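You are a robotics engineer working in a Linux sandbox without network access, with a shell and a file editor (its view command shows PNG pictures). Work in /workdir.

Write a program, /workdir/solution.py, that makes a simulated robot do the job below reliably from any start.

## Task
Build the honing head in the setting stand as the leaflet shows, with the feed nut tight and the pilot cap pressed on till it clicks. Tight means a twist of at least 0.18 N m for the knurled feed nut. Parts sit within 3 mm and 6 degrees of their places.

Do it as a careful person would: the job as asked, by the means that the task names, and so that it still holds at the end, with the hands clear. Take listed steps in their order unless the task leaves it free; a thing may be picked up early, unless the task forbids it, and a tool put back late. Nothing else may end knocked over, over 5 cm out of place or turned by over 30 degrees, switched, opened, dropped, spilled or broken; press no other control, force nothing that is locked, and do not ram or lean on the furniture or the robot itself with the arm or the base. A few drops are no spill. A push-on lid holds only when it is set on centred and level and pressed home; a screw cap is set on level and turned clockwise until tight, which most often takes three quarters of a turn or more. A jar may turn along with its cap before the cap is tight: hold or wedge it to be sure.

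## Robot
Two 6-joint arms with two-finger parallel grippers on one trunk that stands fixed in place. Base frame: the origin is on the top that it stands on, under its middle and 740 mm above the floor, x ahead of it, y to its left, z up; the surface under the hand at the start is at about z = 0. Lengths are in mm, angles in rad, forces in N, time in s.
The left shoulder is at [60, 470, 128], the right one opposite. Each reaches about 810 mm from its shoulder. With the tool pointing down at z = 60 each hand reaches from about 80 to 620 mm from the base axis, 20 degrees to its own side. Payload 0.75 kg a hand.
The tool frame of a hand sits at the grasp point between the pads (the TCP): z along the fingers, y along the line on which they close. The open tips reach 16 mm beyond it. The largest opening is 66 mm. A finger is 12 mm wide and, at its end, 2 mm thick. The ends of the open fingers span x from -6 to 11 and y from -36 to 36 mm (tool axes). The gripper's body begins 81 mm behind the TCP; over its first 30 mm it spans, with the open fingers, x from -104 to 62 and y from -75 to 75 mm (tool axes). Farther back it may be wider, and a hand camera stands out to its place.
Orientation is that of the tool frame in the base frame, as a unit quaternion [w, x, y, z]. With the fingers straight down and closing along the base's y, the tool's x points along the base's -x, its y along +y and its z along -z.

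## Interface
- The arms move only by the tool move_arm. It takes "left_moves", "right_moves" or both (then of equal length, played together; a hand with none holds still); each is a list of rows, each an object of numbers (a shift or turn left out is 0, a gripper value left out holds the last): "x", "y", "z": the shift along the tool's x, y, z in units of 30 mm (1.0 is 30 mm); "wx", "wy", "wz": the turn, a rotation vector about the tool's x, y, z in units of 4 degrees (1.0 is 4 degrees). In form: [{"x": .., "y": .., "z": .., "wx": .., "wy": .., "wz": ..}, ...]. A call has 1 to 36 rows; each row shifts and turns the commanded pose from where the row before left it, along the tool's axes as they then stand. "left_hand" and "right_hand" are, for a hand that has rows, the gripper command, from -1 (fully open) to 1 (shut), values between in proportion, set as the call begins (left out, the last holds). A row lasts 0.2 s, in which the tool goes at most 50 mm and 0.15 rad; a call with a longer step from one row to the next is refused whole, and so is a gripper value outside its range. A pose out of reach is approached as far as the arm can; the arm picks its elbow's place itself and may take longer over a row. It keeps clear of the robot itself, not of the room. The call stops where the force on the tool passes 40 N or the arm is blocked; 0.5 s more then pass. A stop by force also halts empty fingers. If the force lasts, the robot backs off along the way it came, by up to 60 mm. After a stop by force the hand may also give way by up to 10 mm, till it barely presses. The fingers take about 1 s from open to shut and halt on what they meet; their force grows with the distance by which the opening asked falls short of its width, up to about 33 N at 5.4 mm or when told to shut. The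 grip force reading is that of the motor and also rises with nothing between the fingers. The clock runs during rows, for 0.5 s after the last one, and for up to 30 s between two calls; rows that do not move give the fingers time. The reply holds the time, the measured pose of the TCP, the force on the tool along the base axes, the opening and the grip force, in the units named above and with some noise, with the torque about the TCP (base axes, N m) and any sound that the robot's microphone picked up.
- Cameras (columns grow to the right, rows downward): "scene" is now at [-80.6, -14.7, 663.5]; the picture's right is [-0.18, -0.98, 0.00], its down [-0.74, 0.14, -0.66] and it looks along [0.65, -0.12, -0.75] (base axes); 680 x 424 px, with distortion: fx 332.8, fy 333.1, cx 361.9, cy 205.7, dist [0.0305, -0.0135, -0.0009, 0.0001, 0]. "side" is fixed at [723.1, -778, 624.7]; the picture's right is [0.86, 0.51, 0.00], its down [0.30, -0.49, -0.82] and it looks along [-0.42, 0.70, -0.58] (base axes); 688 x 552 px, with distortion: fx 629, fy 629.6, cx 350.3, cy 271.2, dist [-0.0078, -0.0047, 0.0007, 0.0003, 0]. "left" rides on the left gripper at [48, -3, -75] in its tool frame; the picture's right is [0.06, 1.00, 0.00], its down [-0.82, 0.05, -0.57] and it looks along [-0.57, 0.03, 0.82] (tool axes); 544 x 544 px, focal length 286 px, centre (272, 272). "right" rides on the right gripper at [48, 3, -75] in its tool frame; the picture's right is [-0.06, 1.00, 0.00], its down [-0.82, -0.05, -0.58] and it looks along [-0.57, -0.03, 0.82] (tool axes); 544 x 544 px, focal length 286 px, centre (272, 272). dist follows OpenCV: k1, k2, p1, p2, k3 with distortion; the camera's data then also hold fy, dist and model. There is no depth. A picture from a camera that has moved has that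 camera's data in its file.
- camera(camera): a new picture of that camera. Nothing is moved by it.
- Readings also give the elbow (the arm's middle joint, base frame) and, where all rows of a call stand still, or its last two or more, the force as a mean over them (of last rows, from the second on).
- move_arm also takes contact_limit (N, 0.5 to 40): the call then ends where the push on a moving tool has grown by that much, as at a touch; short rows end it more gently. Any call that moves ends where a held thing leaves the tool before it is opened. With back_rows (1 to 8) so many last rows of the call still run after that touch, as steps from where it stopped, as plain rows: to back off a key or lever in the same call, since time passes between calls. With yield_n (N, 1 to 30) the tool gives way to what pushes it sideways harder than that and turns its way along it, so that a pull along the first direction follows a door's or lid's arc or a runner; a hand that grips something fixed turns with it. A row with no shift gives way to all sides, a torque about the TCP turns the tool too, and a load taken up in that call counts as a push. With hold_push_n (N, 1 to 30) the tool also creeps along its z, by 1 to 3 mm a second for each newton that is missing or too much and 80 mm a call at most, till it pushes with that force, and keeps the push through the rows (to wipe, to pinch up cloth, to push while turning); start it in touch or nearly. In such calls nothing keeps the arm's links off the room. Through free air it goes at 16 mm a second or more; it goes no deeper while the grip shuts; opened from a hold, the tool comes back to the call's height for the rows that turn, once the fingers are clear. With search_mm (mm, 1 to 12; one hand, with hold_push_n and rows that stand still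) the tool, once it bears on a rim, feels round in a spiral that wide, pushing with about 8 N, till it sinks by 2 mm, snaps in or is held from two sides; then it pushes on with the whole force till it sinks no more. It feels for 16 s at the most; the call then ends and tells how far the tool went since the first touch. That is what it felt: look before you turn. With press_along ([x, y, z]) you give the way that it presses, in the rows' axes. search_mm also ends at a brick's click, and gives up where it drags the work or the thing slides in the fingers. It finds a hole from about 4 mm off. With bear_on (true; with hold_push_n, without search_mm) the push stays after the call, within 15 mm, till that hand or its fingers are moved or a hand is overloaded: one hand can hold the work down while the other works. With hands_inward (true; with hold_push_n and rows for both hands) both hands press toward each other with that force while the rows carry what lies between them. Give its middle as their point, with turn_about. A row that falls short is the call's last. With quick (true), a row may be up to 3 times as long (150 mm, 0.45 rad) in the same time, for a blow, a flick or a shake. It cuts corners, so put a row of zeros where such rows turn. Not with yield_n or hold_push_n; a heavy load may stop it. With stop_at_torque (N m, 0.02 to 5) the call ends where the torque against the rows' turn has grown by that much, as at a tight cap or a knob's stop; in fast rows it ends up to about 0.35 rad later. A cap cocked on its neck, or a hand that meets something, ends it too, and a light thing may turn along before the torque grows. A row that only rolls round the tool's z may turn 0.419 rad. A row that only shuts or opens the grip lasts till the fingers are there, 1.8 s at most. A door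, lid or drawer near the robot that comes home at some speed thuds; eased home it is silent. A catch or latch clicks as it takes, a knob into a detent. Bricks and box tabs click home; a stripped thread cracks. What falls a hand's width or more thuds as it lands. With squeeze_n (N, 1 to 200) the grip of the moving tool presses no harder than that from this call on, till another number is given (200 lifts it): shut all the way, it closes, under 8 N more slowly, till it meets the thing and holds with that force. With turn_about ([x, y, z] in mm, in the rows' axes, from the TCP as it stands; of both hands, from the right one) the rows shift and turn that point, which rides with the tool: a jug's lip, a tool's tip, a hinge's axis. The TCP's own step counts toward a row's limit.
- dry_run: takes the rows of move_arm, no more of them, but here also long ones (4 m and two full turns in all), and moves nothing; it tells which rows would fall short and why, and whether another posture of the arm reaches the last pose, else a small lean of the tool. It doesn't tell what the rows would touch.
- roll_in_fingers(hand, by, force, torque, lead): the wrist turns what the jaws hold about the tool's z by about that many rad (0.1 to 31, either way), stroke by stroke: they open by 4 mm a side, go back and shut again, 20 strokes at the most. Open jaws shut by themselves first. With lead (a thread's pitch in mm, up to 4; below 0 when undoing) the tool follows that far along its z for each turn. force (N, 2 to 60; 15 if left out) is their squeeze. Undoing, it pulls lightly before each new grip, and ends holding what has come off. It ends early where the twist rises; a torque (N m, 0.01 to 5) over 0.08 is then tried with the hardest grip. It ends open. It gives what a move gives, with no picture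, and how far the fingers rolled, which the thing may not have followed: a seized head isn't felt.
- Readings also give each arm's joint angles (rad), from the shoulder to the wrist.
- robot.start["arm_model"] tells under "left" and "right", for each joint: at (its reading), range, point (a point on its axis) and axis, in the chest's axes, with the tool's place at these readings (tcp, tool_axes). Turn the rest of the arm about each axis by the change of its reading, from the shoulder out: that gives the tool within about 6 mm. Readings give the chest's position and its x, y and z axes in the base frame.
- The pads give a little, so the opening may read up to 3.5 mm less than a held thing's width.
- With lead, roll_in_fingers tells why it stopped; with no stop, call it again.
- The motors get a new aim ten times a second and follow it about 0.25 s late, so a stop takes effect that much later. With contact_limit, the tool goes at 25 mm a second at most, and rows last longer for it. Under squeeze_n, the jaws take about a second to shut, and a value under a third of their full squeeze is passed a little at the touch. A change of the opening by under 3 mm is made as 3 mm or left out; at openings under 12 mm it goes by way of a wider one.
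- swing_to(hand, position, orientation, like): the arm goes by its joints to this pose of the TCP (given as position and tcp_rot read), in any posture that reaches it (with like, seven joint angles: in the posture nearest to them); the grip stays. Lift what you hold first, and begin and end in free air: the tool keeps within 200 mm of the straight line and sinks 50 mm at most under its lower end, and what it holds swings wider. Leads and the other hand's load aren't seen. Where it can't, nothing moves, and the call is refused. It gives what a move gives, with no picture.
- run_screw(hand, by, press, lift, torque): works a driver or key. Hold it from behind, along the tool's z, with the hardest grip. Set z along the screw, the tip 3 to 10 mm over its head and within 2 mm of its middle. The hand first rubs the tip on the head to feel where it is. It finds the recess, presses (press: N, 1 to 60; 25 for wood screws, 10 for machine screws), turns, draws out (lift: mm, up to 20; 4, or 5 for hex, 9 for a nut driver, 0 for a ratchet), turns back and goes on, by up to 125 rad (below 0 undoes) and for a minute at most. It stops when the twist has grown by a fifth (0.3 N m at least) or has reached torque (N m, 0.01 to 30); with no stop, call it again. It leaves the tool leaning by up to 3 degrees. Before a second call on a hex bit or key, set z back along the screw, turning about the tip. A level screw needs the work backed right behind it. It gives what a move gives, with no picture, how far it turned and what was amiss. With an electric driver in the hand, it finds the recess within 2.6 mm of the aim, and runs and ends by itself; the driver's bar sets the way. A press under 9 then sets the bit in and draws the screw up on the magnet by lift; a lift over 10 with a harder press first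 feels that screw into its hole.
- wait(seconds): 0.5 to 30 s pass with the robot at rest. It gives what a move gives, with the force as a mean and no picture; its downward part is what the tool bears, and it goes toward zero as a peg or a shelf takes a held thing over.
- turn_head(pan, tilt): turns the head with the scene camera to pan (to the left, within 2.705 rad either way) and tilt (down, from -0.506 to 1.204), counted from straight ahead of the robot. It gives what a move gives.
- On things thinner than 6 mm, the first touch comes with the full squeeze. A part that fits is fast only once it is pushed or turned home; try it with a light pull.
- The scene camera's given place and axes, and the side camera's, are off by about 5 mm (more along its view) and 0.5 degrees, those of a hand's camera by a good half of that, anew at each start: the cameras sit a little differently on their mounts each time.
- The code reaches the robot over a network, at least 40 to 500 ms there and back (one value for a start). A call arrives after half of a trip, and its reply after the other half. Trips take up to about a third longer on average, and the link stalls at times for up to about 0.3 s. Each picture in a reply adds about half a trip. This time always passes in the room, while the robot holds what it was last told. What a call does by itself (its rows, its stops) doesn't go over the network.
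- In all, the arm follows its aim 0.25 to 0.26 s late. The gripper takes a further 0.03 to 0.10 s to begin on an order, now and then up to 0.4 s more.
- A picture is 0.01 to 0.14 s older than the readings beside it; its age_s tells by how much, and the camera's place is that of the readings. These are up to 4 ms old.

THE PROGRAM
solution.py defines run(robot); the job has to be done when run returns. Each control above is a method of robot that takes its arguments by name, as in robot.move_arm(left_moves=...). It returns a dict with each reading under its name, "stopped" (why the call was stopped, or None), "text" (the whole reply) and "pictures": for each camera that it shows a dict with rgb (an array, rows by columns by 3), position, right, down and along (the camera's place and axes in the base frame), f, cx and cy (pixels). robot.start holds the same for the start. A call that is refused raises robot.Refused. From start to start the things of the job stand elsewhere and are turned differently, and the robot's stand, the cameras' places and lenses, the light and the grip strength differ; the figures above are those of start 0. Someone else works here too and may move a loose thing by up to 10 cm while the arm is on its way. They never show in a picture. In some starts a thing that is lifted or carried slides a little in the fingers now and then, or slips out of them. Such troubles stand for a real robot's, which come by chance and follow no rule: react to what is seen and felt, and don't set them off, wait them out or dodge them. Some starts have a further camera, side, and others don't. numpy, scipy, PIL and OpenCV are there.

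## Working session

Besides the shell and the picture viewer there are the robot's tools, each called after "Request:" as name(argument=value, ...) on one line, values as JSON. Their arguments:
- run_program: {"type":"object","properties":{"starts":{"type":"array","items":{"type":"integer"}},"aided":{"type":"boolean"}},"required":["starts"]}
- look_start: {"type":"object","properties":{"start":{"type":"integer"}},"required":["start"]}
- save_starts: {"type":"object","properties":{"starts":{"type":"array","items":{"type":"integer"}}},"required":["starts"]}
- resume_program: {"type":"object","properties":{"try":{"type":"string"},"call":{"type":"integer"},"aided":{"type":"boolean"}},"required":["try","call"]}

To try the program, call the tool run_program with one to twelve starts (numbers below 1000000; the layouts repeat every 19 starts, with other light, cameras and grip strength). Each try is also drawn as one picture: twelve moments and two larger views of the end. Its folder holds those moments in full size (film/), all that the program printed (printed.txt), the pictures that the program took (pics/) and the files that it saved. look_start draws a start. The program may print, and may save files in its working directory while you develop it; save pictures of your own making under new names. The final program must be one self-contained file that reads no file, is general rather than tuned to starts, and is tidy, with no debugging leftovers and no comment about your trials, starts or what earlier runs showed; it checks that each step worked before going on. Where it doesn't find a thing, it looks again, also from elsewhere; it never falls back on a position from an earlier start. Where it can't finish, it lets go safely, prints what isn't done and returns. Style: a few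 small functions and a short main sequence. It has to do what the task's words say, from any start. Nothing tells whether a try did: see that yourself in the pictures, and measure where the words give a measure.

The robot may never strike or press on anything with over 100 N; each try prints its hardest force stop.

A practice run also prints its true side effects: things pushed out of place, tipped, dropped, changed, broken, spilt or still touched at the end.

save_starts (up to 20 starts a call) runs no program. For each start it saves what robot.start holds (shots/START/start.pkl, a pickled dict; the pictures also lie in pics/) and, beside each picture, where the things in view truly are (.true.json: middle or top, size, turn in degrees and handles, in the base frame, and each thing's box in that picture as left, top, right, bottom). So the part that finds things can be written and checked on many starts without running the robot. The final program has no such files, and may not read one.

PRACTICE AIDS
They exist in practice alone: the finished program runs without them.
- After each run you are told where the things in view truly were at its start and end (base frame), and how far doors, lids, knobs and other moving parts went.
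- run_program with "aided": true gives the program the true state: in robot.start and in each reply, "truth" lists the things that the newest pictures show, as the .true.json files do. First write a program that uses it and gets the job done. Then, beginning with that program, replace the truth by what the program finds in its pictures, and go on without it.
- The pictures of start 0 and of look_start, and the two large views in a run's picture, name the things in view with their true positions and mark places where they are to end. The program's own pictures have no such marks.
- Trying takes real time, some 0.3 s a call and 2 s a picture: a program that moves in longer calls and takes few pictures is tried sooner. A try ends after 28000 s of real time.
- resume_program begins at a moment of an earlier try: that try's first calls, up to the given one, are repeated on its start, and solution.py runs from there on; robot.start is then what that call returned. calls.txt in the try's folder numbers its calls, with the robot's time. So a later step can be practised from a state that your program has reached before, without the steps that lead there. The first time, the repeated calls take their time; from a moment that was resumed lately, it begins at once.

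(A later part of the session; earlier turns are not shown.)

```bash
cd /workdir/dev/src; cat g_plan* h0_colour*
```

```text
# ---------------------------------------------------------------- choosing grasps

TIP = np.array([3.0, 0, 16])
BACK_OFF = 45
FEET = {"cone": 54, "cup": 84, "spring": 104, "washer": 122, "nut": 134.5, "cap": 148}
RELEASES = {"cone": 8, "cup": 4, "spring": 6, "washer": 3, "nut": 0, "cap": 1}


def turns(step):
    return [spin(angle * DEG) for angle in range(0, 360, step)]


class Grasp:
    """The tool's pose in a part's frame, the part's width between the fingers, and how much is lost by choosing it."""

    def __init__(self, point, azimuth, tilt, depth, width, cost):
        self.tool = shift(*point) @ pointing(azimuth * DEG, tilt * DEG) @ shift(*(depth * np.eye(3)[2] - TIP))
        self.point, self.azimuth, self.width, self.cost = point, azimuth, width, cost


def upright_grasps(height, depth, width, step=15, cost=0):
    """Grasps across the axis at this height, with the finger tips `depth` beyond it; where room is short, with the hand kept back a little."""
    return [Grasp(apply(spin(azimuth * DEG), (-np.copysign(back, tilt), 0, height)), azimuth, tilt, depth, width,
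                  cost + abs(tilt) / 25 + (tilt < 0) + 0.6 * back)
            for azimuth in range(0, 360, step) for tilt in (0, 12, 25, 40, 55, -15, -30, -45) for back in (0, 3.5)]


def lying_grasps(point, room, width, azimuths=range(0, 360, 15)):
    """Grasps for a part that lies, with the hand either way round; no corner of the finger tips goes more than `room` below the point."""
    depths = {tilt: min((room - 5 * abs(np.cos(tilt * DEG))) / np.sin(tilt * DEG), 8) for tilt in (42, 52, 62, 74, 90, 110, 130)}
    return [Grasp(point, azimuth + turn, -tilt if turn else tilt, depth, width, 2 + tilt / 45 + turn / 180)
            for azimuth in azimuths for tilt, depth in depths.items() for turn in (0, 180)]


def stone_grasps():
    grasps = lying_grasps((2.2, 0, 43), 3.8, 7, [180]) + lying_grasps((0, 0, 40), 3.2, 11.45, [104, 256])
    grasps += lying_grasps((-4.3, 0, 53), 6, 11.8, [0])
    for tilt in (45, 38, 52, 30, 20, 0, -30, -45, 62):
        cost = abs(tilt - 45) / 30
        grasps += [Grasp((-4.3, 0, 56), azimuth, tilt, 6, 11.8, cost) for azimuth in (0, 180)]
        grasps += [Grasp((-2.83, 0, 57.5), azimuth, tilt, 2, 5.9, cost + 1) for azimuth in (90, 270)]
    return grasps


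GRASPS = {"body": upright_grasps(75, 7, 42, 90) + lying_grasps((0, 0, 64), 18, 42),
          "stone": stone_grasps(),
          "cone": upright_grasps(39, 6, 16.8) + upright_grasps(45, 5, 16.8, cost=1) + lying_grasps((0, 0, 41), 6.2, 16.8),
          "cup": upright_grasps(9, 5, 45),
          "spring": upright_grasps(10, 5, 16) + lying_grasps((0, 0, 10), 6, 16),
          "washer": upright_grasps(3, 10, 24.6) + upright_grasps(4, 2.8, 26, cost=1),
          "nut": upright_grasps(8, 4.5, 32),
          "cap": upright_grasps(8, 4.5, 18) + lying_grasps((0, 0, 8), 6.5, 18)}


class Job:
    """The seats on an anchor that a part may go to, and the heights over them where it hovers, enters and is let go."""

    def __init__(self, anchor, seats, hover, entry, release):
        self.anchor, self.seats, self.hover, self.entry, self.release = anchor, seats, hover, entry, release
        self.heights = np.linspace(hover, release, 5)

    def only(self, seats):
        return Job(self.anchor, seats, self.hover, self.entry, self.release)

    def still_free(self, cell, part):
        """The job without the seats in which another part of this kind sits."""
        taken = [thing.pose[:3, 3] for thing in cell.others(part) if thing.kind == part.kind and thing.base]
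        return self.only([seat for seat in self.seats if all(norm(apply(self.anchor.pose, seat[:3, 3]) - foot) > 6 for foot in taken)])


def job_for(cell, part):
    """Where the part belongs in the head."""
    stand, body, cone = (cell.things[kind] for kind in ("stand", "body", "cone"))
    if part.kind == "body":
        return Job(stand, [shift(z=16) @ turn for turn in turns(90)], 55, 26, 0)
    if part.kind == "stone":
        return Job(body, [turn @ shift(17.6, 0, 32.5) for turn in turns(90)], 95, 53.5, 12).still_free(cell, part)
    foot = FEET[part.kind]
    axis, entry = ((inv(body.pose) @ cone.pose)[:2, 3], 12) if part.kind == "cup" else ((0, 0), 156 - foot)
    return Job(body, [shift(*axis, foot) @ turn for turn in turns(15)], 181 - foot, entry, RELEASES[part.kind])


def pockets_for(cell, part):
    """The rack's free pockets, if the part is a stone."""
    seats = [shift(0, y, POCKET_FLOOR) @ turn for y in POCKETS for turn in turns(90) if part.kind == "stone"]
    return Job(cell.things["rack"], seats, 45, 20, 1).still_free(cell, part)


def stopovers(cell, part, most=None):
    """Jobs that set the part down on its way: in a pocket, or standing or lying on a free spot of the table."""
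    pockets, room = pockets_for(cell, part), 55 + 0.6 * part.shape.middle[2]
    yield from (pockets.only([seat]) for seat in pockets.seats)
    spots = [spot for spot in grid(range(150, 451, 50), range(-400, 401, 50), [0]) if all(
        thing.shape.gap(apply(inv(thing.pose), [spot + (0, 0, 5)]), np.zeros(1), room) >= room for thing in cell.others(part))]
    ways = [turns(15)] * (part.kind != "stone")
    ways += [[resting(part.kind, yaw, 90, *rest) for rest in LYING[part.kind]] for yaw in range(0, 360, 30) if part.kind in LYING]
    for spot in sorted(spots, key=lambda spot: norm(spot - part.middle) + norm(spot - cell.things["stand"].middle) / 2)[:most:2]:
        yield from (Job(cell.things["robot"], [shift(*spot) @ pose for pose in poses], 40, 10, -1.5) for poses in ways)


def strain(joints):
    """A cost for postures that are close to a joint's limit or far from the wrist's middle."""
    room = np.minimum(joints - LOWEST, HIGHEST - joints)
    return 4 * np.maximum(0.25 - room, 0).sum() + 0.2 * abs(joints[3]) + 0.15 * abs(joints[5])


def rate(cell, arm, stages, part, ceiling, slack=0):
    """The cost of taking these (tool pose, opening) stages; infinite if one is out of reach or touches something."""
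    postures = []
    for tool, _ in stages:
        postures.append(arm.joints_for(tool, 0.03 - 0.03 * slack))
        if postures[-1] is None or np.abs(postures[-1] - postures[-2:][0]).max() > 1.2:
            return np.inf
    cost, gap = max(map(strain, postures)), 12
    for joints, (_, opening) in zip(postures, stages):
        if cost + 6 / gap - 0.5 >= ceiling:
            return np.inf
        gap = min(gap, cell.gap(arm, joints, opening, [part], within=gap) + slack)
        if gap < 0.4:
            return np.inf
    return cost + 6 / gap - 0.5


def wide_for(grasp):
    return min(grasp.width + 14, FULL_OPENING)


def pick_cost(cell, arm, part, grasp, ceiling=np.inf):
    tool = part.pose @ grasp.tool
    if tool[2, 2] > -0.3 or abs(tool[2, 1]) > 0.65:
        return np.inf
    cost = grasp.cost + 6 * abs(tool[2, 1]) + 3 * max(tool[2, 2] + 0.55, 0) + cell.whim()
    stages = [(tool @ shift(z=-back), wide_for(grasp)) for back in (0, 15, 30, BACK_OFF)] + [(shift(z=50) @ tool, grasp.width)]
    cost += rate(cell, arm, stages, part, ceiling - cost, slack=cell.retrying) if cost < ceiling else 0
    if cost < ceiling and SHAPES["robot"].gap(tool[None, :3, 3], np.zeros(1), 40) < 40:
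        cost += 12 * arm.hindrance(tool, wide_for(grasp))
    return cost if cost < ceiling else np.inf


def best_seat(cell, arm, part, grasp_tool, width, job, slack=0):
    """The cost of the cheapest of the job's seats for a part that is held like this, and that seat."""
    best = (np.inf, None)
    for seat in job.seats:
        tools = [shift(z=height) @ job.anchor.pose @ seat @ grasp_tool for height in job.heights]
        stages = [(tool, width) for tool in tools] + [(tools[-1] @ shift(z=-back), width + 5) for back in (0, 15, BACK_OFF)]
        best = min(best, (rate(cell, arm, stages, part, best[0], slack), seat), key=first)
    return best


def best_grasp(cell, part, job):
    """The cost, the arm and the grasp that serve best both to pick the part up and to take it to a seat."""
    best, seat_costs = (np.inf, None, None), {}
    for grasp, arm in itertools.product(sorted(GRASPS[part.kind], key=lambda each: each.cost), cell.arms):
        cost = pick_cost(cell, arm, part, grasp, best[0])
        if cost < best[0]:
            alike = (arm, grasp.azimuth % SYMMETRY[part.kind], *grasp.tool[2].round(3))
            if alike not in seat_costs:
                seat_costs[alike] = best_seat(cell, arm, part, grasp.tool, grasp.width, job)[0]
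            best = min(best, (cost + seat_costs[alike], arm, grasp), key=first)
    return best


def relay(cell, part, job):
    """The stopover that serves best for a part that cannot be taken straight to its seat."""
    def cost(stop):
        there, pose = best_grasp(cell, part, stop)[0], part.pose
        if there < np.inf:
            part.pose = stop.anchor.pose @ stop.seats[0]
            onward = best_grasp(cell, part, job)[0]
            there += onward if onward < np.inf else best_grasp(cell, part, pockets_for(cell, part))[0] + 30
            part.pose = pose
        return there + 10 * (stop.anchor.kind != "rack")

    best = (np.inf, None)
    for stop in stopovers(cell, part, 5):
        if best[0] > 10 + 8 * (part.kind != "stone") or stop.anchor.kind == "rack":
            best = min(best, (cost(stop), stop), key=first)
    if best[1] is None:
        raise Failed("no grasp fits it")
    return best[1]


def choose_top(cell, stone):
    """Takes that one of a loose stone's two like ends for its top by which it is handled better."""
    def cost(pose):
        stone.pose = pose
        return min(best_grasp(cell, stone, job_for(cell, stone))[0], best_grasp(cell, stone, pockets_for(cell, stone))[0] + 30, 100) - pose[2, 2]

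    stone.pose = min(stone.pose, stone.pose @ frame((0, 0, 62), (np.pi, 0, 0)), key=cost)


def next_move(cell, parts, job):
    """The part to move next and its job; stones are shared out so that as many slots as can be are in direct reach."""
    shares = [job.only([seat]) for seat in job.seats] if parts[0].kind == "stone" else [job]
    costs = np.array([[min(best_grasp(cell, part, share)[0], 100) for share in shares] for part in parts])
    row, column = min(zip(*linear_sum_assignment(costs)), key=lambda pair: costs[pair])
    return parts[row], shares[column] if costs[row, column] < 100 else relay(cell, parts[row], job)


# ---------------------------------------------------------------- spotting things by their colours

HUES = {"stand": (180, 25, 0.1), "spring": (121, 25, 0.15), "washer": (-73, 8, 0.15), "cone": (-56, 9, 0.15),
        "cap": (-33, 11, 0.35), "stone": (-27, 15, 0.1)}


def ramp(values, low, high):
    return np.clip((values - low) / (high - low), 0, 1)


def likeness(view, kind):
    """How much each pixel has the colour of things of this kind (0 to 1)."""
    red, green, blue = cv2.split(view.tones)
    tint = red - green + 0.03 + 1j * (blue - green - 0.06)
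    if kind in HUES:
        hue, width, least = HUES[kind]
        return np.exp(-0.5 * (np.angle(tint * np.exp(-1j * hue * DEG)) / (width * DEG)) ** 2) * ramp(np.abs(tint), least, 2 * least)
    shade = ramp(green, -0.6, -1.1) if kind == "cup" else np.minimum(ramp(blue - red, 0.04, 0.17) + ramp(green, -0.2, -0.6), 1)
    return shade * ramp(np.abs(tint), 0.35, 0.2)


def evidence_for(view, kind, others):
    """The likeness on the table, apart from what the other things explain."""
    explained = view.silhouette([thing for thing in others + view.blockers if kind not in HUES or thing.kind not in FIXTURES])
    return np.float32(likeness(view, kind) * (view.on_table > cv2.dilate(explained, np.ones((1 if kind in HUES else 3,) * 2))))


def on_skin(view, thing, solid, evidence, others):
    """The evidence at those points on one of the thing's solids that the camera sees."""
    skin = thing.shape.skins[solid]
    pixels = np.round(view.project(skin[thing.in_sight(skin, view.pose[:3, 3], others + view.blockers)], thing.pose)).astype(int)
    columns, rows = pixels[((pixels >= 0) & (pixels < view.size)).all(1)].T
    return evidence[rows, columns]


def contrast(view, thing, evidence, within, edges=1.5):
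    """Slides the thing by up to `within` mm to where it suits the evidence and the edges best. Returns the score and the thing."""
    scale = view.scale_at(thing.middle)
    if not view.shows(thing.middle, 0):
        return 0, thing
    corners, reach, rim = view.project(thing.shape.corners, thing.pose), min(round(within * scale), MARGIN), round(1 + 4 * scale)
    corner = np.floor(corners.min(0)) - rim
    size = np.clip(corners.max(0) + rim + 2 - corner, 1, 700).astype(int)
    inside = view.silhouette([thing], corner, size).astype(np.float32)
    ring = cv2.dilate(inside, np.ones((2 * rim + 1,) * 2)) - inside
    window = cv2.warpAffine(evidence, np.c_[np.eye(2), reach - corner], size + 2 * reach)
    scores = cv2.matchTemplate(window, inside / max(inside.sum(), 1) - ring / max(ring.sum(), 1), cv2.TM_CCORR)
    points, normals = view.visible(thing, [])
    if len(points) > 12:
        step = len(points) // 100 + 1
        scores += edges * view.votes(view.project(points[::step], thing.pose), normals[::step], reach)
    _, score, _, offset = cv2.minMaxLoc(scores)
    middle = view.point_at(view.project(thing.middle) + offset - reach, thing.middle[2])
    return score, thing.at(shift(*middle - thing.middle) @ thing.pose)


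def set_at(view, pixel, thing):
    """The thing, slid sideways to where its middle is seen at the pixel."""
    return thing.at(shift(*view.point_at(pixel, thing.middle[2]) - thing.middle) @ thing.pose)


def spot(view, kind, evidence, count=9):
    """Where on the table things of this kind may be, as (score, thing), the likeliest first."""
    width = np.prod(np.ptp(SHAPES[kind].corners, axis=0)[:2]) ** 0.5 / 3
    blur = width * view.scale_at(view.point_at(view.centre, 0))
    blobs = cv2.GaussianBlur(evidence, (0, 0), blur) - cv2.GaussianBlur(evidence, (0, 0), 2.5 * blur)
    peaks = np.argwhere((blobs > 0.02) & (blobs == cv2.dilate(blobs, np.ones((int(3 * blur) | 1,) * 2))))[:, ::-1]
    things = [Thing(kind, pose) for pose in upright_poses(kind) + lying_poses(kind)[:24]]
    found = [max((contrast(view, set_at(view, pixel, thing), evidence, 2 * width + 5) for thing in things), key=first)
             for pixel in sorted(peaks, key=lambda pixel: -blobs[pixel[1], pixel[0]])[:count]]
    return sorted(found, key=first, reverse=True)
```

```bash
cd /workdir/dev/src; cat h_find*
```

```text
# ---------------------------------------------------------------- measuring how a part rests

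LEAST_SCORE = {"body": 0.3, "stone": 0.35, "cone": 0.28, "cup": 0.3, "spring": 0.2, "washer": 0.28, "nut": 0.22, "cap": 0.3}
CONVINCING = 0.7


def colour_match(sights, others, seated):
    """How well the colours suit these (view, thing, evidence) sights.

    A loose grey thing has to stand out from the table. A stone's carrier is dark and has not the abrasive's colour.
    """
    def share(solid, images, unseen):
        return np.concatenate([unseen] + [on_skin(view, thing, solid, image, others)
                                          for (view, thing, _), image in zip(sights, images)]).mean()

    kind = sights[0][1].kind
    if not seated and kind not in HUES:
        return np.mean([contrast(*sight, 0, 0)[0] for sight in sights])
    coloured = [likeness(view, kind) if seated else evidence for view, _, evidence in sights]
    if kind != "stone":
        return share(0, coloured, [0.4] * 4)
    dark = [ramp(view.tones[..., 1], -0.4, -0.85) * (1 - likeness(view, "stand")) for view, _, _ in sights]
    return min(share(0, coloured, [0.4] * 4), share(1, dark, [0.6] * 8)) - share(1, coloured, [0] * 4)


class Stance:
    """A guess at how a part rests, with its doubt (sideways, height, tilt, yaw, roll) and a handicap for rarer ways."""

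    def __init__(self, thing, doubt, handicap=0.0, job=None, seat=None):
        self.thing, self.cov, self.handicap, self.job, self.seat = thing, doubt_about(thing, *doubt), handicap, job, seat

    def fit(self, views, evidences, others):
        """Fits the guess to one view after the other and rates it."""
        thing, cov, fits, sights = self.thing, self.cov, [], []
        for view, evidence in zip(views, evidences):
            doubt = doubt_in(view, thing.pose)
            fit = locate(view, thing, cov + doubt, others, samples=8)
            fits.append(fit)
            sights.append((view, thing.at(fit.pose), evidence))
            gain = cov @ np.linalg.inv(cov + doubt)
            thing = thing.at(thing.pose @ twist(gain @ untwist(inv(thing.pose) @ fit.pose)))
            cov = cov - gain @ (cov + doubt - np.linalg.inv(np.linalg.inv(cov + doubt) + fit.info)) @ gain.T
        edges = sum(fit.score * fit.count for fit in fits) / (10 + sum(fit.count for fit in fits))
        colour = colour_match(sights, others, self.job)
        self.thing, self.score = thing, edges + 0.3 * colour - self.handicap
        self.detail = np.r_[[fit.score for fit in fits], edges, colour]  #DBG
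        if not self.job:
            self.score -= 0.04 * np.clip(abs(rest_gap(thing, others)) - 1, 0, 6)
        self.seen = edges > LEAST_SCORE[thing.kind] and colour > 0.22 and (self.job or gap_to(others, [thing.middle]) > -4.5)
        return self

    @property
    def seated(self):
        return self.job and self.thing.pose[2, 3] < self.seat[2, 3] + 3 and self.thing.pose[2, 2] > np.cos(10 * DEG if self.job.anchor.kind == "rack" else 6 * DEG)


def doubt_about(thing, sideways, height, tilt, yaw, roll):
    """The covariance of a thing's pose from doubts about its middle, in mm and degrees."""
    cov = carry_over(spread(sideways, sideways, height, tilt, tilt, yaw), shift(*-thing.middle) @ thing.pose)
    return cov + spread(0, 0, 0, 0, 0, 0 if thing.kind in ROUND else roll)


def gap_to(things, points):
    """The least distance of the points from those of the things that have been measured; below 0 inside one."""
    return min((thing.shape.gap(apply(inv(thing.pose), points), np.zeros(len(points))) for thing in things if thing.exact), default=30)


def rest_gap(thing, others):
    """How far the thing floats over everything else, or sinks into it."""
    points = apply(thing.pose, thing.shape.points)
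    return min(points[:, 2].min(), gap_to(others, points))


def tops_near(cell, point, reach):
    """The heights of the table and of the fixtures' flat tops near the point."""
    return {0} | {hull[:, 2].max() for kind in FIXTURES for hull in SHAPES[kind].hulls if np.ptp(hull, axis=0)[:2].min() > 14
                  and (np.abs(apply(inv(cell.things[kind].pose), point) - hull.mean(0)) - np.ptp(hull, axis=0) / 2)[:2].max() < reach}


def seat_stances(part, job, seats):
    """The part sitting in one of these seats of the job, or stuck on its way down to it."""
    for seat in (job.anchor.pose @ seat for seat in seats):
        play, lean = (1.1, 3) if job.anchor.kind == "rack" else (0.7, 1.5 if part.kind == "stone" else 0.05)
        yield Stance(part.at(seat), (play, 0.3, lean, 0.01, 2.5), 0, job, seat)
        for height in np.arange(7, job.entry, 12):
            yield Stance(part.at(shift(z=height) @ seat), (1.5, 4, 8 if part.kind in ROUND else 2, 0.01, 2.5), 0.07, job, seat)


def free_stances(cell, part, views, evidences):
    """The part standing, lying or leaning near where it is thought to be: the likeliest guesses for each in turn."""
    tops, pixel = tops_near(cell, part.middle, 25 + part.shape.middle[2] / 2), views[0].project(part.middle)
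    for poses, doubt, handicap in ((upright_poses, (2.5, 0.2, 0.05, 0.01, 6), 0), (lying_poses, (3, 0.2, 0.5, 7, 6), 0.04),
                                   (leaning_poses, (4, 4, 9, 9, 12), 0.08))[:2 + (len(tops) > 1)]:
        guesses = (set_at(views[0], pixel, part.at(shift(z=top) @ pose)) for top in tops for pose in poses(part.kind))
        slid = [contrast(views[0], guess, evidences[0], 32) for guess in guesses]
        rated = [(score + contrast(views[1], thing, evidences[1], 5)[0], thing) for score, thing in slid]
        yield [Stance(thing, doubt, handicap) for _, thing in sorted(rated, key=first, reverse=True)[:4]]


def measure(cell, part, views, seated, freely=True, least=0.38):
    """Takes over the stance that suits the views best: one of the seated ones, or a free one. Tells whether any does."""
    others, fitted = cell.others(part), []
    evidences = [evidence_for(view, part.kind, others) for view in views]
    for stances in itertools.chain([seated], free_stances(cell, part, views, evidences) if freely else []):
        fitted += [stance for stance in stances if stance.fit(views, evidences, others).seen and stance.score > least]
        say_stances(part, stances)  #DBG
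        if any(stance.score > CONVINCING for stance in fitted):
            break
    if fitted:
        best = max(fitted, key=lambda stance: stance.score)
        part.pose, part.exact = best.thing.pose, True
        part.base = (best.job.anchor.base or best.job.anchor) if best.seated else None
        say("measured", part.kind, float(best.score), part.middle, part.pose[:3, 2], part.base and part.base.kind); truth(part.kind)  #DBG
    return bool(fitted)


def seen_share(thing, eye, others):
    """About how much of what the thing can show of its colour is seen from the eye."""
    return len(thing.in_sight(thing.shape.skins[0][:60], eye, others)) / 25


def look_at(cell, thing, earlier=(), distance=95):
    """A view of the thing from above, from a direction unlike those of the earlier views."""
    def cost(option):
        arm, joints = option
        eye = (forward(arm.side, joints + arm.offsets) @ arm.mount)[:3, 3]
        ray, *old_rays = ((each - thing.middle) / norm(each - thing.middle) for each in [eye] + [view.pose[:3, 3] for view in earlier])
        effort = strain(joints) + 0.3 * np.abs(joints - arm.joints).max() + norm(thing.middle - shoulder(arm.side)) / 600
        return (effort + norm(eye - thing.middle) / 150 + 6 * sum(max(0.55 - norm(ray - old), 0) for old in old_rays)
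                + 2 * abs(ray[2] - 0.85) - 4 * min(seen_share(thing, eye, cell.others(thing)), 0.8) + cell.whim())

    distances = distance + 0.75 * thing.shape.middle[2] + np.array([0, 40, 90])
    options = [(arm, joints) for arm in cell.arms for joints in cell.viewpoints(arm, thing.middle, distances)]
    for arm, joints in sorted(options, key=cost)[:5]:
        if cell.route(arm, joints, 28):
            cell.travel(arm, joints, 28)
            return cell.look(arm)
    return None


def seats_near(cell, part):
    """The part's stances in the seats near which it is thought to be."""
    return [stance for job in (job_for(cell, part), pockets_for(cell, part))
            for stance in seat_stances(part, job, job.seats[:None if part.kind == "stone" else 1])
            if norm((stance.thing.middle - part.middle)[:2]) < 30]


def examine(cell, part):
    """Measures from two sides how and where the part and its loose neighbours rest. Tells whether it is there."""
    views = [look_at(cell, part)]
    views.append(views[0] and look_at(cell, part, views))
    if not all(views):
        return False
    for thing in cell.others(part):
        if thing.kind in LOOSE and not thing.exact and norm((thing.middle - part.middle)[:2]) < 125:
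            measure(cell, thing, views, [], least=0.55)
    return measure(cell, part, views, seats_near(cell, part))


# ---------------------------------------------------------------- searching the table

HEAD_TURNS = ((-0.1, 0.97), (-0.5, 1.15), (0.3, 1.1))
NOWHERE = shift(z=5000)
LOOSE = ("cap", "spring", "cone", "washer", "cup", "body", "nut")


def head_view(cell, pan, tilt):
    """A picture from the head's camera with the arms out of the way, set right by the stand once that is known."""
    cell.park()
    cell.robot.turn_head(pan=pan, tilt=tilt)
    picture = cell.robot.camera(camera="scene")["pictures"]["scene"]
    view, stand = View(picture), cell.things.get("stand")
    keep_picture(view, picture, "scene")  #DBG
    if stand and stand.exact:
        fit = locate(view, stand, 2 * doubt_in(view, stand.pose), cell.others(stand))
        if fit.score > 0.3:
            view.pose = stand.pose @ inv(fit.pose) @ view.pose
    view.balance(cell.table, cell.others())
    return view


def find_fixtures(cell, view):
    """Starts the list of things anew with the leaflet, the fixtures and the stones in the rack's pockets."""
    things = cell.things = {"robot": cell.things["robot"]}
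    guesses = [shift(*place) for place in grid(range(400, 721, 80), range(-300, 301, 150), [0])]
    fit = locate(view, Thing("leaflet", guesses[0]), spread(35, 70, 1, 0.3, 0.3, 7), cell.others(), guesses, samples=6)
    if fit.score < 0.3:
        raise Failed("the leaflet is not in sight")
    things["leaflet"] = Thing("leaflet", level(fit.pose))
    for kind in FIXTURES:
        found = spot(view, kind, evidence_for(view, kind, cell.others()))
        if not found:
            raise Failed("the %s is not in sight" % kind)
        thing = found[0][1]
        things[kind] = thing.at(level(locate(view, thing, spread(4, 4, 0.1, 0.1, 0.1, 5), cell.others()).pose))
        view.balance(cell.table, cell.others())
        for y in POCKETS if kind == "rack" else ():
            stone = things["stone %d" % y] = Thing("stone", things[kind].pose @ shift(0, y, POCKET_FLOOR) @ spin(np.pi))
            stone.base = things[kind]
    things.update({kind: Thing(kind, NOWHERE) for kind in LOOSE})


def survey(cell, view):
    """Notes where the view shows the loose things, unless it agrees with what is known."""
    leaflet = cell.things["leaflet"]
    fit = locate(view, leaflet, spread(30, 30, 1, 0.3, 0.3, 5), cell.others(leaflet))
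    if fit.score > 0.4:
        leaflet.pose = level(fit.pose)
    for part in cell.others():
        if part.pose is NOWHERE or part.kind in LEAST_SCORE and not part.base and seen_share(part, view.pose[:3, 3], cell.others(part)) > 0.6:
            evidence = evidence_for(view, part.kind, cell.others(part))
            for score, thing in spot(view, part.kind, evidence)[:1]:
                if score > max(contrast(view, part, evidence, 8)[0] + 0.2, 0.5) and norm(thing.middle - part.middle) > 25 * part.exact:
                    part.pose, part.exact = thing.pose, False
                    say("spotted", part.kind, float(score), part.middle); truth(part.kind)  #DBG


def overviews(cell, near):
    """Views of the table from the head, then of one patch after the other from a hand, the nearest first."""
    for turn in HEAD_TURNS:
        yield head_view(cell, *turn)
    for patch in sorted(grid((90, 270, 450), range(-480, 400, 170), [0]), key=lambda patch: norm(patch - near)):
        yield look_at(cell, Thing("cup", shift(*patch)), distance=190)


def leads(cell, part):
    """Poses at which the part may be: where the head now sees it, where it was last, then whatever looks like it."""
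    last = part.at(part.pose)
    if last.pose is NOWHERE or not seats_near(cell, part):
        survey(cell, head_view(cell, *HEAD_TURNS[0]))
    spotted = (thing for view in filter(None, overviews(cell, last.middle))
               for score, thing in spot(view, part.kind, evidence_for(view, part.kind, cell.others(part)))[:3] if score > 0.55)
    tried = [part.at(NOWHERE)]
    for thing in itertools.chain([part.at(part.pose), last], spotted):
        if all(norm(thing.middle - old.middle) > 25 for old in tried):
            tried.append(thing)
            yield thing.pose


def find(cell, part):
    """Looks for the part until a hand's camera has measured it. The hands stay high while the tall body may be anywhere."""
    cell.floor = 160 * (part.kind == "body")
    for pose in leads(cell, part):
        part.pose, part.exact = pose, False
        if examine(cell, part):
            cell.floor = 0
            if part.kind == "stone" and not part.base:
                choose_top(cell, part)
            return
        part.base = None
    part.pose = NOWHERE
    raise Failed("it is nowhere to be seen")
```

```bash
cd /workdir/dev/src; cat i_steps* j_main*; cat ../dbg.py ../build.py ../lg.sh ../seg.sh
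```

```text
# ---------------------------------------------------------------- handling parts

SNUG = spread(0.8, 0.5, 0.8, 0.7, 0.9, 0.7)
SLIPPED = spread(3, 0.5, 3, 0.7, 6, 0.7)
SLIDES = (0, -5, 5, -10, 12, 20)
BODY_PLAY = spread(0.4, 0.4, 0.2, 0.15, 0.15, 1.5)
NUDGES = ((0, 0), (0, 0), (1, 0), (-1, 0), (0, 1), (0, -1), (0, 0))


class Hold:
    """A part in the fingers: its pose in the tool as gripped and as last measured, and the opening it was gripped at."""

    def __init__(self, arm, part, grasp):
        """The pads centre the part, and turn a stone until its faces lie flat on them."""
        askew = ((grasp.azimuth + 45) % 90 - 45) * DEG * (part.kind == "stone")
        pose = inv(arm.pose) @ part.pose @ spin(askew)
        self.gripped = self.pose = shift(y=-apply(pose, grasp.point)[1]) @ pose
        self.part, self.width = part, arm.opening
        self.roll_doubt = spread(0, 0, 0, 0, 0, 2.5 * (part.kind == "body" and part.pose[2, 2] < 0.9))


def check_hold(cell, arm, view):
    """Measures where the held part sits in the fingers; it may have slid, a long one by a good way."""
    hold, others = arm.hold, cell.others()
    if abs(arm.opening - hold.width) > 3:
        raise Failed("it has left the fingers")
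    view.blockers.pop()
    part, start = hold.part, view.tool @ hold.gripped
    snug, loose = (carry_over(doubt, shift(*-TIP) @ hold.gripped) + hold.roll_doubt for doubt in (SNUG, SLIPPED))
    fits = [locate(view, part.at(start), snug, others, samples=6)]
    fits += [locate(view, part.at(start @ shift(z=slide)), loose, others) for slide in SLIDES[:None if part.shape.middle[2] > 20 else 1]]
    best = max(fits, key=lambda fit: agreement(view, part.at(fit.pose), loose, others) + 0.1 * (fit is fits[0]))
    if best.score > LEAST_SCORE[part.kind]:
        hold.pose = inv(view.tool) @ best.pose
        if best is not fits[0]:
            hold.gripped = hold.pose
            say("   SLIPPED", untwist(inv(start) @ best.pose) / (1, 1, 1, DEG, DEG, DEG), float(fits[0].score), float(best.score))  #DBG
    view.blockers.append(part.at(view.tool @ hold.pose))


def confirm(cell, arm, part, grasp):
    """Measures the part once more from where the hand is about to take it."""
    view = cell.look(arm)
    tilt = 1.5 if part.base or part.pose[2, 2] < 0.999 else 0.1
    fit = locate(view, part, doubt_about(part, 2, 0.7, tilt, tilt, 2) + doubt_in(view, part.pose), cell.others(part))
    colour = colour_match([(view, part.at(fit.pose), evidence_for(view, part.kind, cell.others(part)))], cell.others(part), part.base)
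    say("   confirm", float(fit.score), float(colour)); truth(part.kind)  #DBG
    if fit.score < LEAST_SCORE[part.kind] or colour < 0.15 or norm(apply(fit.pose - part.pose + np.eye(4), grasp.point) - grasp.point) > 7:
        part.exact, part.base = False, None
        raise Failed("it is not where it was seen")
    part.pose = fit.pose


def pick(cell, arm, part, grasp):
    """Takes the part and lifts it clear."""
    arm.grip(wide_for(grasp))
    cell.travel(arm, arm.joints_for(part.pose @ grasp.tool @ shift(z=-BACK_OFF)))
    confirm(cell, arm, part, grasp)
    part.base, part.exact = None, False
    tool = shift(z=cell.whim() - cell.whim()) @ part.pose @ grasp.tool
    arm.glide(tool @ shift(z=-24), TIP, 12)
    arm.glide(tool @ shift(z=-13), TIP, 10, 1.3)
    arm.glide(tool, TIP, 7, 1.0)
    arm.grip(0)
    if abs(arm.opening + 1 - grasp.width) > 2.5:
        raise Failed("the fingers did not close on it")
    arm.hold = Hold(arm, part, grasp)
    arm.line(shift(z=12) @ arm.pose, 6)
    arm.line(shift(z=40) @ arm.target, 14)
    check_hold(cell, arm, cell.look(arm, ()))
    rise_clear(cell, arm)
    stamp(part.kind, "picked"); truth(part.kind)  #DBG


def observe(cell, arm, job):
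    """Measures the held part and the job's anchor in one picture. Returns the anchor's pose."""
    anchor = job.anchor
    view = cell.look(arm, FIXTURES if anchor.kind == "robot" else [(anchor.base or anchor).kind])
    check_hold(cell, arm, view)
    if anchor.kind == "body" and arm.hold.part.kind == "stone":
        fit = locate(view, anchor, BODY_PLAY + doubt_in(view, anchor.pose), cell.others(anchor))
        if fit.score > 0.35 and fit.count > 100:
            anchor.pose = anchor.pose @ spin(untwist(inv(anchor.pose) @ fit.pose)[5])
            return fit.pose
    return anchor.pose


def lower(arm, seat, job):
    """Lets the held part down towards the seat step by step. Tells whether it got to where it is let go.

    A part that has met something keeps the hand behind its command or pushes it aside.
    """
    def height():
        return (arm.pose @ arm.hold.pose)[2, 3] - seat[2, 3]

    goal, lags = job.entry + 7, [0]
    while height() > job.release + 1 and lags[-1] < 7.5 and min(lags[-3:]) < 5.2:
        if height() > job.entry - 3:
            goal -= 4
            arm.glide(shift(z=goal) @ seat @ inv(arm.hold.pose), arm.hold.pose[:3, 3], 4)
        else:
            goal -= np.clip(height() - job.release - 1, 3, 9)
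            arm.line(shift(z=goal) @ seat @ inv(arm.hold.pose), 3)
        lags.append(height() - goal)
        say("   lower", float(goal), float(height()), (arm.pose @ arm.hold.pose - seat)[:2, 3], arm.reply[arm.side + "_ft_force"])  #DBG
    return height() < max(job.release, 0) + 3.5 and norm((arm.pose @ arm.hold.pose - seat)[:2, 3]) < 4.5


def insert(cell, arm, job):
    """Carries the held part over the best of the job's seats and lets it down. Returns that seat."""
    hold = arm.hold
    seat = best_seat(cell, arm, hold.part, inv(hold.pose), hold.width, job, slack=1.5)[1]
    if seat is None:
        raise Failed("it cannot be set in as it is held")
    cell.travel(arm, arm.joints_for(shift(z=job.hover) @ job.anchor.pose @ seat @ inv(hold.pose), -0.03))
    for nudge in NUDGES:
        for height, tolerance in ((job.entry + 15, np.inf), (job.entry + 7, 0.7)):
            place = shift(*nudge) @ observe(cell, arm, job) @ seat
            arm.glide(shift(z=height) @ place @ inv(hold.pose), hold.pose[:3, 3], 8, tolerance)
        truth(hold.part.kind)  #DBG
        if lower(arm, place, job):
            return seat
        stamp("BLOCKED"); cell.look(arm, ()); truth(hold.part.kind)  #DBG
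        arm.line(shift(z=job.entry + 20) @ place @ inv(hold.pose), 8)
    raise Failed("it does not go in")


def rise_clear(cell, arm):
    """Lifts the hand straight up until there is room round it."""
    rise = 0
    while (rise < 130 and cell.gap(arm, arm.joints_for(shift(z=rise) @ arm.target, -1), arm.opening, hold=arm.hold) < 15
           and arm.joints_for(shift(z=rise + 10) @ arm.target, -0.03) is not None):
        rise += 10
    if rise:
        arm.line(shift(z=rise) @ arm.target, 15)


def set_down(cell, arm, job):
    """Sets the held part in one of the job's seats, draws the hand back and checks that the part sits there."""
    seat = insert(cell, arm, job)
    part, width, arm.hold = arm.hold.part, arm.hold.width, None
    part.pose = job.anchor.pose @ seat
    arm.line(arm.pose)
    arm.grip(width + (6 if part.kind == "stone" else 10))
    arm.line(arm.target @ shift(z=-BACK_OFF), 12)
    rise_clear(cell, arm)
    if job.anchor.kind != "robot":
        views = [cell.look(arm, [(job.anchor.base or job.anchor).kind])]
        measure(cell, part, views, list(seat_stances(part, job, [seat])), freely=False)
        part.exact = bool(part.base)


def free_hands(cell):
    """After a mishap: notes what has fallen, sets down what is still held and lifts the hands clear."""
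    for arm in cell.arms:
        if arm.hold:
            part = arm.hold.part
            arm.grip(0)
            part.pose = level(shift(*apply(arm.pose @ arm.hold.pose, part.shape.middle)))
            if abs(arm.opening - arm.hold.width) > 3:
                arm.hold = None
        if not arm.hold and arm.opening < FULL_OPENING - 3:
            arm.grip(arm.opening + 10)
        rise_clear(cell, arm)
        if arm.hold:
            for stop in stopovers(cell, part):
                if best_seat(cell, arm, part, inv(arm.hold.pose), arm.hold.width, stop, slack=1.5)[0] < 8 - 4 * cell.whim():
                    return set_down(cell, arm, stop)
            raise Failed("there is no place to set it down")


def install(cell, kind):
    """Takes a part of this kind a step nearer to its place in the head. Tells whether it is there."""
    stand = cell.things["stand"]
    parts = [thing for thing in cell.others() if thing.kind == kind and thing.base is not stand]
    for stray in [part for part in parts if not part.base][:1]:
        find(cell, stray)
        if stray.base is stand:
            return True
        parts = [stray]
    part, job = next_move(cell, parts, job_for(cell, parts[0]))
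    if not part.exact:
        find(cell, part)
    cost, arm, grasp = best_grasp(cell, part, job)
    if cost < np.inf:
        say("grasp", part.kind, arm.side, float(cost), (part.pose @ grasp.tool)[:3, 2], grasp.width, "to", job.anchor.kind)  #DBG
        pick(cell, arm, part, grasp)
        set_down(cell, arm, job)
    return part.base is stand


# ---------------------------------------------------------------- working from above

NUT_SEAT, THREAD_PITCH = 128, 1.05


def hand_over_head(cell, part, height, opening):
    """Brings the better hand, pointing straight down, until its finger tips are 12 mm over this height on the part."""
    def cost(option):
        arm, tool = option
        stages = [(tool @ spin(angle) @ shift(z=-back), opening) for back, angle in ((0, 0), (0, 1), (25, 1), (50, 0))]
        return rate(cell, arm, stages, part, np.inf, 3) + cell.whim()

    axis = part.pose @ shift(z=height + TIP[2])
    arm, tool = min(((arm, axis @ turn @ pointing(0, 0)) for arm in cell.arms for turn in turns(15)), key=cost)
    arm.grip(opening)
    cell.travel(arm, arm.joints_for(tool @ shift(z=-50)))
    cell.look(arm, ["stand"])
    arm.glide(shift(*apply(part.pose, (0, 0, height + TIP[2] + 12)) - tool[:3, 3]) @ tool, TIP, 12)
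    return arm


def aim_tips(arm, point, aside, step, tolerance):
    """Shifts the hand until this point lies between its finger tips, `aside` from the tool's axis."""
    tips = (aside, 0, TIP[2])
    arm.glide(shift(*point - apply(arm.target, tips)) @ arm.target, tips, step, tolerance)


def tighten(cell):
    """Screws the nut down in strokes of the wrist until the twist rises, then twists it as hard as the fingers can."""
    body, nut = cell.things["body"], cell.things["nut"]
    arm = hand_over_head(cell, nut, 4, 46)
    sign, tight_before = joint_signs(arm.side)[5], False

    def take(last_joint, aside):
        arm.roll(last_joint - sign * arm.goal[5])
        aim_tips(arm, apply(nut.pose, (0, 0, 4)), aside, 6, 0.8)
        arm.grip(0)
        if abs(arm.opening - 31) > 2.5:
            raise Failed("the fingers did not close on the nut")

    def leave():
        arm.grip(46)
        arm.line(shift(z=10) @ arm.target)

    def twist_hard():
        take(0, 3)
        resisted = arm.roll(0.4, 0.05, stop_at_torque=0.19)
        arm.roll(0.25, 0.08)
        leave()
        return resisted

    for _ in range(14):
        take(-2.6, 1)
        arm.line(shift(z=-2) @ arm.target)
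        start, stopped = arm.joints[5], arm.roll(5.2, stop_at_torque=0.16)
        height = (inv(body.pose) @ nut.pose)[2, 3] - sign * (arm.joints[5] - start) * THREAD_PITCH / (2 * np.pi)
        nut.pose = body.pose @ shift(z=max(height, NUT_SEAT))
        leave()
        if stopped:
            tight = any(twist_hard() for _ in range(3))
            say("tight", tight, float(height))  #DBG
            if tight and (tight_before or height < NUT_SEAT + 1):
                nut.pose = body.pose @ shift(z=NUT_SEAT)
                arm.line(shift(z=35) @ arm.target, 12)
                cell.look(arm, ()); truth("nut")  #DBG
                return True
            tight_before = tight
    raise Failed("the nut does not get tight")


def press_cap(cell):
    """Pushes the cap down with the finger tips until it clicks."""
    cap = cell.things["cap"]
    if not any("snap" in arm.heard for arm in cell.arms):
        arm = hand_over_head(cell, cap, 18, 3)
        aim_tips(arm, apply(cap.pose, (0, 0, 23)), 4, 6, 0.7)
        start = arm.target
        while "snap" not in arm.heard and arm.push < 30 and start[2, 3] - arm.target[2, 3] < 50 and start[2, 3] - arm.pose[2, 3] < 13:
            arm.line(shift(z=-3) @ arm.target)
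            say("   press", float(start[2, 3] - arm.pose[2, 3]), arm.reply[arm.side + "_ft_force"], (arm.pose - start)[:2, 3])  #DBG
        arm.line(shift(z=35) @ start, 8)
        cell.look(arm, ()); truth("cap")  #DBG
        if "snap" not in arm.heard:
            raise Failed("it has not clicked")
    return True


# ---------------------------------------------------------------- the job

def prepare(cell):
    """Finds everything on the table and calibrates the hands' cameras and the arms."""
    for arm in cell.arms:
        arm.grip(FULL_OPENING)
        arm.swing(PARKED)
        arm.calibrate_camera()
    view = head_view(cell, *HEAD_TURNS[0] + RANDOM.normal(0, 0.1, 2) * cell.retrying)
    find_fixtures(cell, view)
    survey(cell, view)
    cell.calibration, cell.floor = Calibration(cell.arms, [cell.things[kind] for kind in FIXTURES]), 160
    left, right = cell.arms
    cell.calibrate(right, ["stand", "stand", "strip", "stand"])
    cell.calibrate(left, ["stand", "rack", "holder", "rack"])
    return cell.things["stand"].exact and cell.things["rack"].exact


def persist(cell, name, step):
    """Repeats the step until it has worked. Tells whether it has."""
    cell.retrying = False
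    for _ in range(10):
        try:
            if cell.retrying:
                free_hands(cell)
            if step(cell):
                checkpoint(cell, name)  #DBG
                return True
            checkpoint(cell, "again")  #DBG
        except (Failed, np.linalg.LinAlgError, cv2.error) as trouble:
            print("%s: %s" % (name, trouble))
            cell.retrying = True
            stamp("TROUBLE", trouble); checkpoint(cell, "trouble")  #DBG
    return False


def withdraw(cell):
    cell.park()
    return True


def setting(kind):
    return "setting in the " + kind, functools.partial(install, kind=kind)


STEPS = [("finding the things", prepare), setting("body"), *[setting("stone")] * 4, setting("cone"), setting("cup"),
         setting("spring"), setting("washer"), setting("nut"), ("tightening the nut", tighten), setting("cap"),
         ("pressing the cap on", press_cap)]


def run(robot):
    robot = Spy(robot)  #DBG
    cell = Cell(robot)
    undone = list(itertools.dropwhile(lambda step: persist(cell, *step), STEPS))
    if undone:
        persist(cell, "letting go", lambda cell: free_hands(cell) or True)
    persist(cell, "withdrawing", withdraw)
    print("not done: " + ", ".join(name for name, _ in undone) if undone else "done")

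import pickle, time, os
np.set_printoptions(precision=2, suppress=True, linewidth=170)
DBG = dict(out=None, n=0, robot=None, live=False, time=0)
def say(*a):
    if DBG['live']: print(*['%.2f' % x if isinstance(x, float) else x for x in a], file=DBG['out'], flush=True)
    elif DBG.get('echo'): print(*['%.2f' % x if isinstance(x, float) else x for x in a])
def dump(x):
    if DBG['live']:
        with open('fits.pkl', 'ab') as f: pickle.dump(x, f)
def keep_picture(view, picture, cam):
    DBG['n'] += 1; view.id = DBG['n']
    if DBG['live']:
        meta = {k: v for k, v in picture.items() if k != 'rgb'}
        dump(('pic', view.id, cam, meta, cv2.imencode('.png', picture['rgb'])[1], view.pose, getattr(view, 'joints', None), getattr(view, 'tool', None), DBG['robot'].opening(cam)))
def pack(t): return (t.kind, t.pose)
def record(view, thing, cov, others, guesses, fit):
    dump(('fit', getattr(view, 'id', 0), pack(thing), cov, [pack(o) for o in others], guesses, fit.pose, fit.info, fit.score, fit.count, view.pose))
    d = untwist(inv(thing.pose) @ fit.pose)
    say('   fit', '#%d' % getattr(view, 'id', 0), thing.kind, float(fit.score), fit.count, d[:3], d[3:] / DEG)
class Spy:
    STD = ('time', 'left_', 'right_', 'chest', 'head', 'left joints', 'right joints', 'stops so far')
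    def __init__(s, robot):
        s.r = robot; s.start = robot.start; s.Refused = robot.Refused; s.last = robot.start; s.n = 0
        DBG.update(out=open('log.txt', 'w'), live=True, robot=s)
    def opening(s, cam): return s.last.get(cam + '_opening')
    def __getattr__(s, name):
        def call(**kw):
            if s.last['time'] > DBG.get("limit", 1400): raise SystemExit('TIME')
            r = getattr(s.r, name)(**kw); s.n += 1
            if 'left_position' in r:
                s.last = r
                dump(('call', s.n, name, kw, {k: v for k, v in r.items() if k not in ('pictures', 'truth')}))
                x = ' | '.join(l for l in r['text'].split('\n') if not l.startswith(s.STD))
                if x: say('   >>', s.n, name, x[:400])
            if r.get('truth'):
                s.truth = r['truth']
                if name == 'camera': dump(('true', DBG['n'] + 1, r['truth']))
            return r
        return call
def stamp(*a):
    r = DBG['robot']
    if r: say('==', *a, '| call', r.n, 't', r.last['time'], 'cpu', time.process_time(), 'MB', __import__('resource').getrusage(0).ru_maxrss // 1024)
def checkpoint(cell, name):
    r = DBG['robot']
    if not r: return
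    stamp(name)
    key = {id(t): k for k, t in cell.things.items()}
    state = dict(things={k: (t.kind, t.pose, t.base and key[id(t.base)], t.exact) for k, t in cell.things.items()},
                 arms=[{k: v for k, v in a.__dict__.items() if k not in ('hold', 'reply', 'robot')} for a in cell.arms],
                 hold=[a.hold and (key[id(a.hold.part)], {k: v for k, v in a.hold.__dict__.items() if k != 'part'}) for a in cell.arms],
                 cal=cell.calibration and {k: v for k, v in cell.calibration.__dict__.items() if k not in ('arms', 'fixtures')}, call=r.n, last={k: v for k, v in r.last.items() if k != 'pictures'},
                 extra={k: v for k, v in cell.__dict__.items() if k not in ('robot', 'arms', 'things', 'calibration')})
    pickle.dump(state, open('cp_%03d_%s.pkl' % (r.n, name.split()[-1]), 'wb'))
def restore(robot, path):
    s = pickle.load(open(path, 'rb')); robot.start = robot.last = s['last']; robot.n = s['call']; cell = Cell(robot)
    cell.things = {k: Thing(*v[:2]) for k, v in s['things'].items()}; cell.__dict__.update(s['extra'])
    for k, v in s['things'].items(): cell.things[k].base, cell.things[k].exact = v[2] and cell.things[v[2]], v[3]
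    for a, d, h in zip(cell.arms, s['arms'], s['hold']):
        a.__dict__.update(d)
        if np.allclose(a.goal, PARKED): a.goal = PARKED
        if h: a.hold = Hold.__new__(Hold); a.hold.__dict__.update(h[1]); a.hold.part = cell.things[h[0]]
    cell.calibration = Calibration(cell.arms, [cell.things[k] for k in FIXTURES]); cell.calibration.__dict__.update(s['cal'])
    return cell
def say_stances(part, stances):
    for s in sorted(stances, key=lambda s: -s.score)[:3]:
        say('   stance', part.kind, 'seat' if s.job else 'free', float(s.handicap), float(s.score), s.detail, s.thing.middle, s.thing.pose[:3, 2], '%.0f' % (np.arctan2(s.thing.pose[1, 0], s.thing.pose[0, 0]) / DEG))
def truth(name):
    r = DBG['robot']
    if r and hasattr(r, 'truth'): say('   TRUTH', name, [(t['centre'], t['yaw'], t['tilt']) for t in r.truth if name in t['name']])
import sys,glob,re,os
D=os.path.dirname(os.path.abspath(__file__))
def source(debug=True):
    s=''.join(open(f).read() for f in sorted(glob.glob(D+'/src/*.py')))
    if debug: return s+open(D+'/dbg.py').read()
    return ''.join(l for l in s.splitlines(True) if '#DBG' not in l).rstrip()+'\n'
if __name__=='__main__':
    a=sys.argv[1:] 
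    s=source(False) if a==['final'] else source()+''.join(open(D+'/'+f).read() for f in a)
    compile(s,'solution.py','exec'); open(D+'/../solution.py','w').write(s); print(len(s.splitlines()),'lines')
#!/bin/bash
grep -v "   fit\|glide\|travel\|lower\|sight\|grip\|TRUTH\|stance\|^spotted\|^mount\|== trouble\|   roll\|   press" /workdir/runs/$(printf %03d $1)_start$2/log.txt | sed 's/ cpu.*//' | cut -c1-${W:-140}
#!/bin/bash
# seg.sh RUN START 'from-regex' 'to-regex' [nth]
awk -v a="$3" -v b="$4" -v n="${5:-1}" '$0~a{c++} c>=n{print; if($0~b && seen) exit; seen=1}' /workdir/runs/$(printf %03d $1)_start$2/log.txt | grep -v "sight\|travel\|fit #[0-9]* \(stand\|rack\|holder\|strip\|leaflet\)" | python3 -c "
import sys,re
for l in sys.stdin:
    l=re.sub(r' cpu.*','',l.rstrip())
    if 'TRUTH stone' in l:
        ts=eval(l.split('stone',1)[1]); l='   TRUTH '+str([t for t in ts if t[0][2] not in (37,79) or t[2]])
    l=re.sub(r'\s+',' ',l).replace('[ ','[')
    print(l[:${W:-110}])
"
```

```bash
cd /workdir/dev; W=260 ./lg.sh 31 148 | sed -n '/setting in the cup/,$p' | head -70
```

```text
== setting in the cup | call 265 t 518.50
measured washer 0.73 [ 299.52 -326.88    9.  ] [-0.  0.  1.] None
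measured spring 0.78 [ 180.91 -360.92    8.98] [-0. -0.  1.] None
grasp spring right 1.83 [ 0.  0. -1.] 16 to body
   confirm 0.51 0.68
   >> 277 move_arm right hand out of reach, approached as far as the arm can: row 2 (row 2: the arm would meet the robot's body; short by 6.0 mm and 0.0 rad)
== TROUBLE the right arm did not get where it was sent | call 278 t 546.90
measured spring 0.78 [ 180.67 -360.85    8.98] [-0. -0.  1.] None
grasp spring right 1.95 [ 0.  0. -1.] 16 to body
   confirm 0.61 0.69
   >> 293 move_arm right hand out of reach, approached as far as the arm can: row 2 (row 2: the arm would meet the robot's body; short by 5.0 mm and 0.0 rad)
== TROUBLE the right arm did not get where it was sent | call 294 t 576.40
measured spring 0.77 [ 180.92 -361.44    8.98] [-0. -0.  1.] None
grasp spring right 1.73 [ 0.  0. -1.] 16 to body
   confirm 0.63 0.72
   >> 309 move_arm right hand out of reach, approached as far as the arm can: row 1 (row 1: the arm would meet the robot's body; short by 6.0 mm and 0.0 rad)
== TROUBLE the right arm did not get where it was sent | call 310 t 604.90
measured spring 0.77 [ 180.6  -361.82    8.98] [-0.  0.  1.] None
grasp spring right 1.80 [ 0. -0. -1.] 16 to body
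   confirm 0.64 0.76
   >> 325 move_arm right hand out of reach, approached as far as the arm can: row 1 (row 1: the arm would meet the robot's body; short by 5.0 mm and 0.0 rad)
== TROUBLE the right arm did not get where it was sent | call 326 t 634.10
measured spring 0.78 [ 180.38 -361.29    8.98] [-0. -0.  1.] None
grasp spring right 1.76 [ 0.  0. -1.] 16 to body
   confirm 0.61 0.73
   >> 341 move_arm right hand out of reach, approached as far as the arm can: row 1 (row 1: the arm would meet the robot's body; short by 6.0 mm and 0.0 rad)
== TROUBLE the right arm did not get where it was sent | call 342 t 661.90
measured spring 0.74 [ 180.39 -361.39    8.98] [-0. -0.  1.] None
grasp spring right 1.69 [ 0.  0. -1.] 16 to body
   confirm 0.52 0.63
   >> 357 move_arm right hand out of reach, approached as far as the arm can: row 1 (row 1: the arm would meet the robot's body; short by 4.0 mm and 0.0 rad)
== TROUBLE the right arm did not get where it was sent | call 358 t 690.00
measured spring 0.78 [ 180.31 -361.06    8.98] [-0. -0.  1.] None
grasp spring right 1.78 [ 0.  0. -1.] 16 to body
   confirm 0.54 0.67
   >> 371 move_arm right hand out of reach, approached as far as the arm can: row 2 (row 2: the arm would meet the robot's body; short by 4.0 mm and 0.0 rad)
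== TROUBLE the right arm did not get where it was sent | call 372 t 717.70
measured spring 0.77 [ 180.36 -361.31    8.98] [-0. -0.  1.] None
grasp spring right 1.77 [ 0.  0. -1.] 16 to body
   confirm 0.53 0.76
   >> 386 move_arm right hand out of reach, approached as far as the arm can: row 2 (row 2: the arm would meet the robot's body; short by 6.0 mm and 0.0 rad)
== TROUBLE the right arm did not get where it was sent | call 387 t 745.60
measured spring 0.74 [ 180.25 -361.08    8.99] [ 0. -0.  1.] None
grasp spring right 1.72 [-0.  0. -1.] 16 to body
   confirm 0.51 0.68
   >> 401 move_arm right hand out of reach, approached as far as the arm can: row 1 (row 1: the arm would meet the robot's body; short by 6.0 mm and 0.0 rad)
== TROUBLE the right arm did not get where it was sent | call 402 t 773.70
measured spring 0.77 [ 180.43 -361.37    8.98] [-0. -0.  1.] None
grasp spring right 1.69 [ 0.  0. -1.] 16 to body
   confirm 0.58 0.65
   >> 416 move_arm right hand out of reach, approached as far as the arm can: row 2 (row 2: the arm would meet the robot's body; short by 6.0 mm and 0.0 rad)
== TROUBLE the right arm did not get where it was sent | call 417 t 797.70
== letting go | call 419 t 800.50
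== withdrawing | call 420 t 804.20
```

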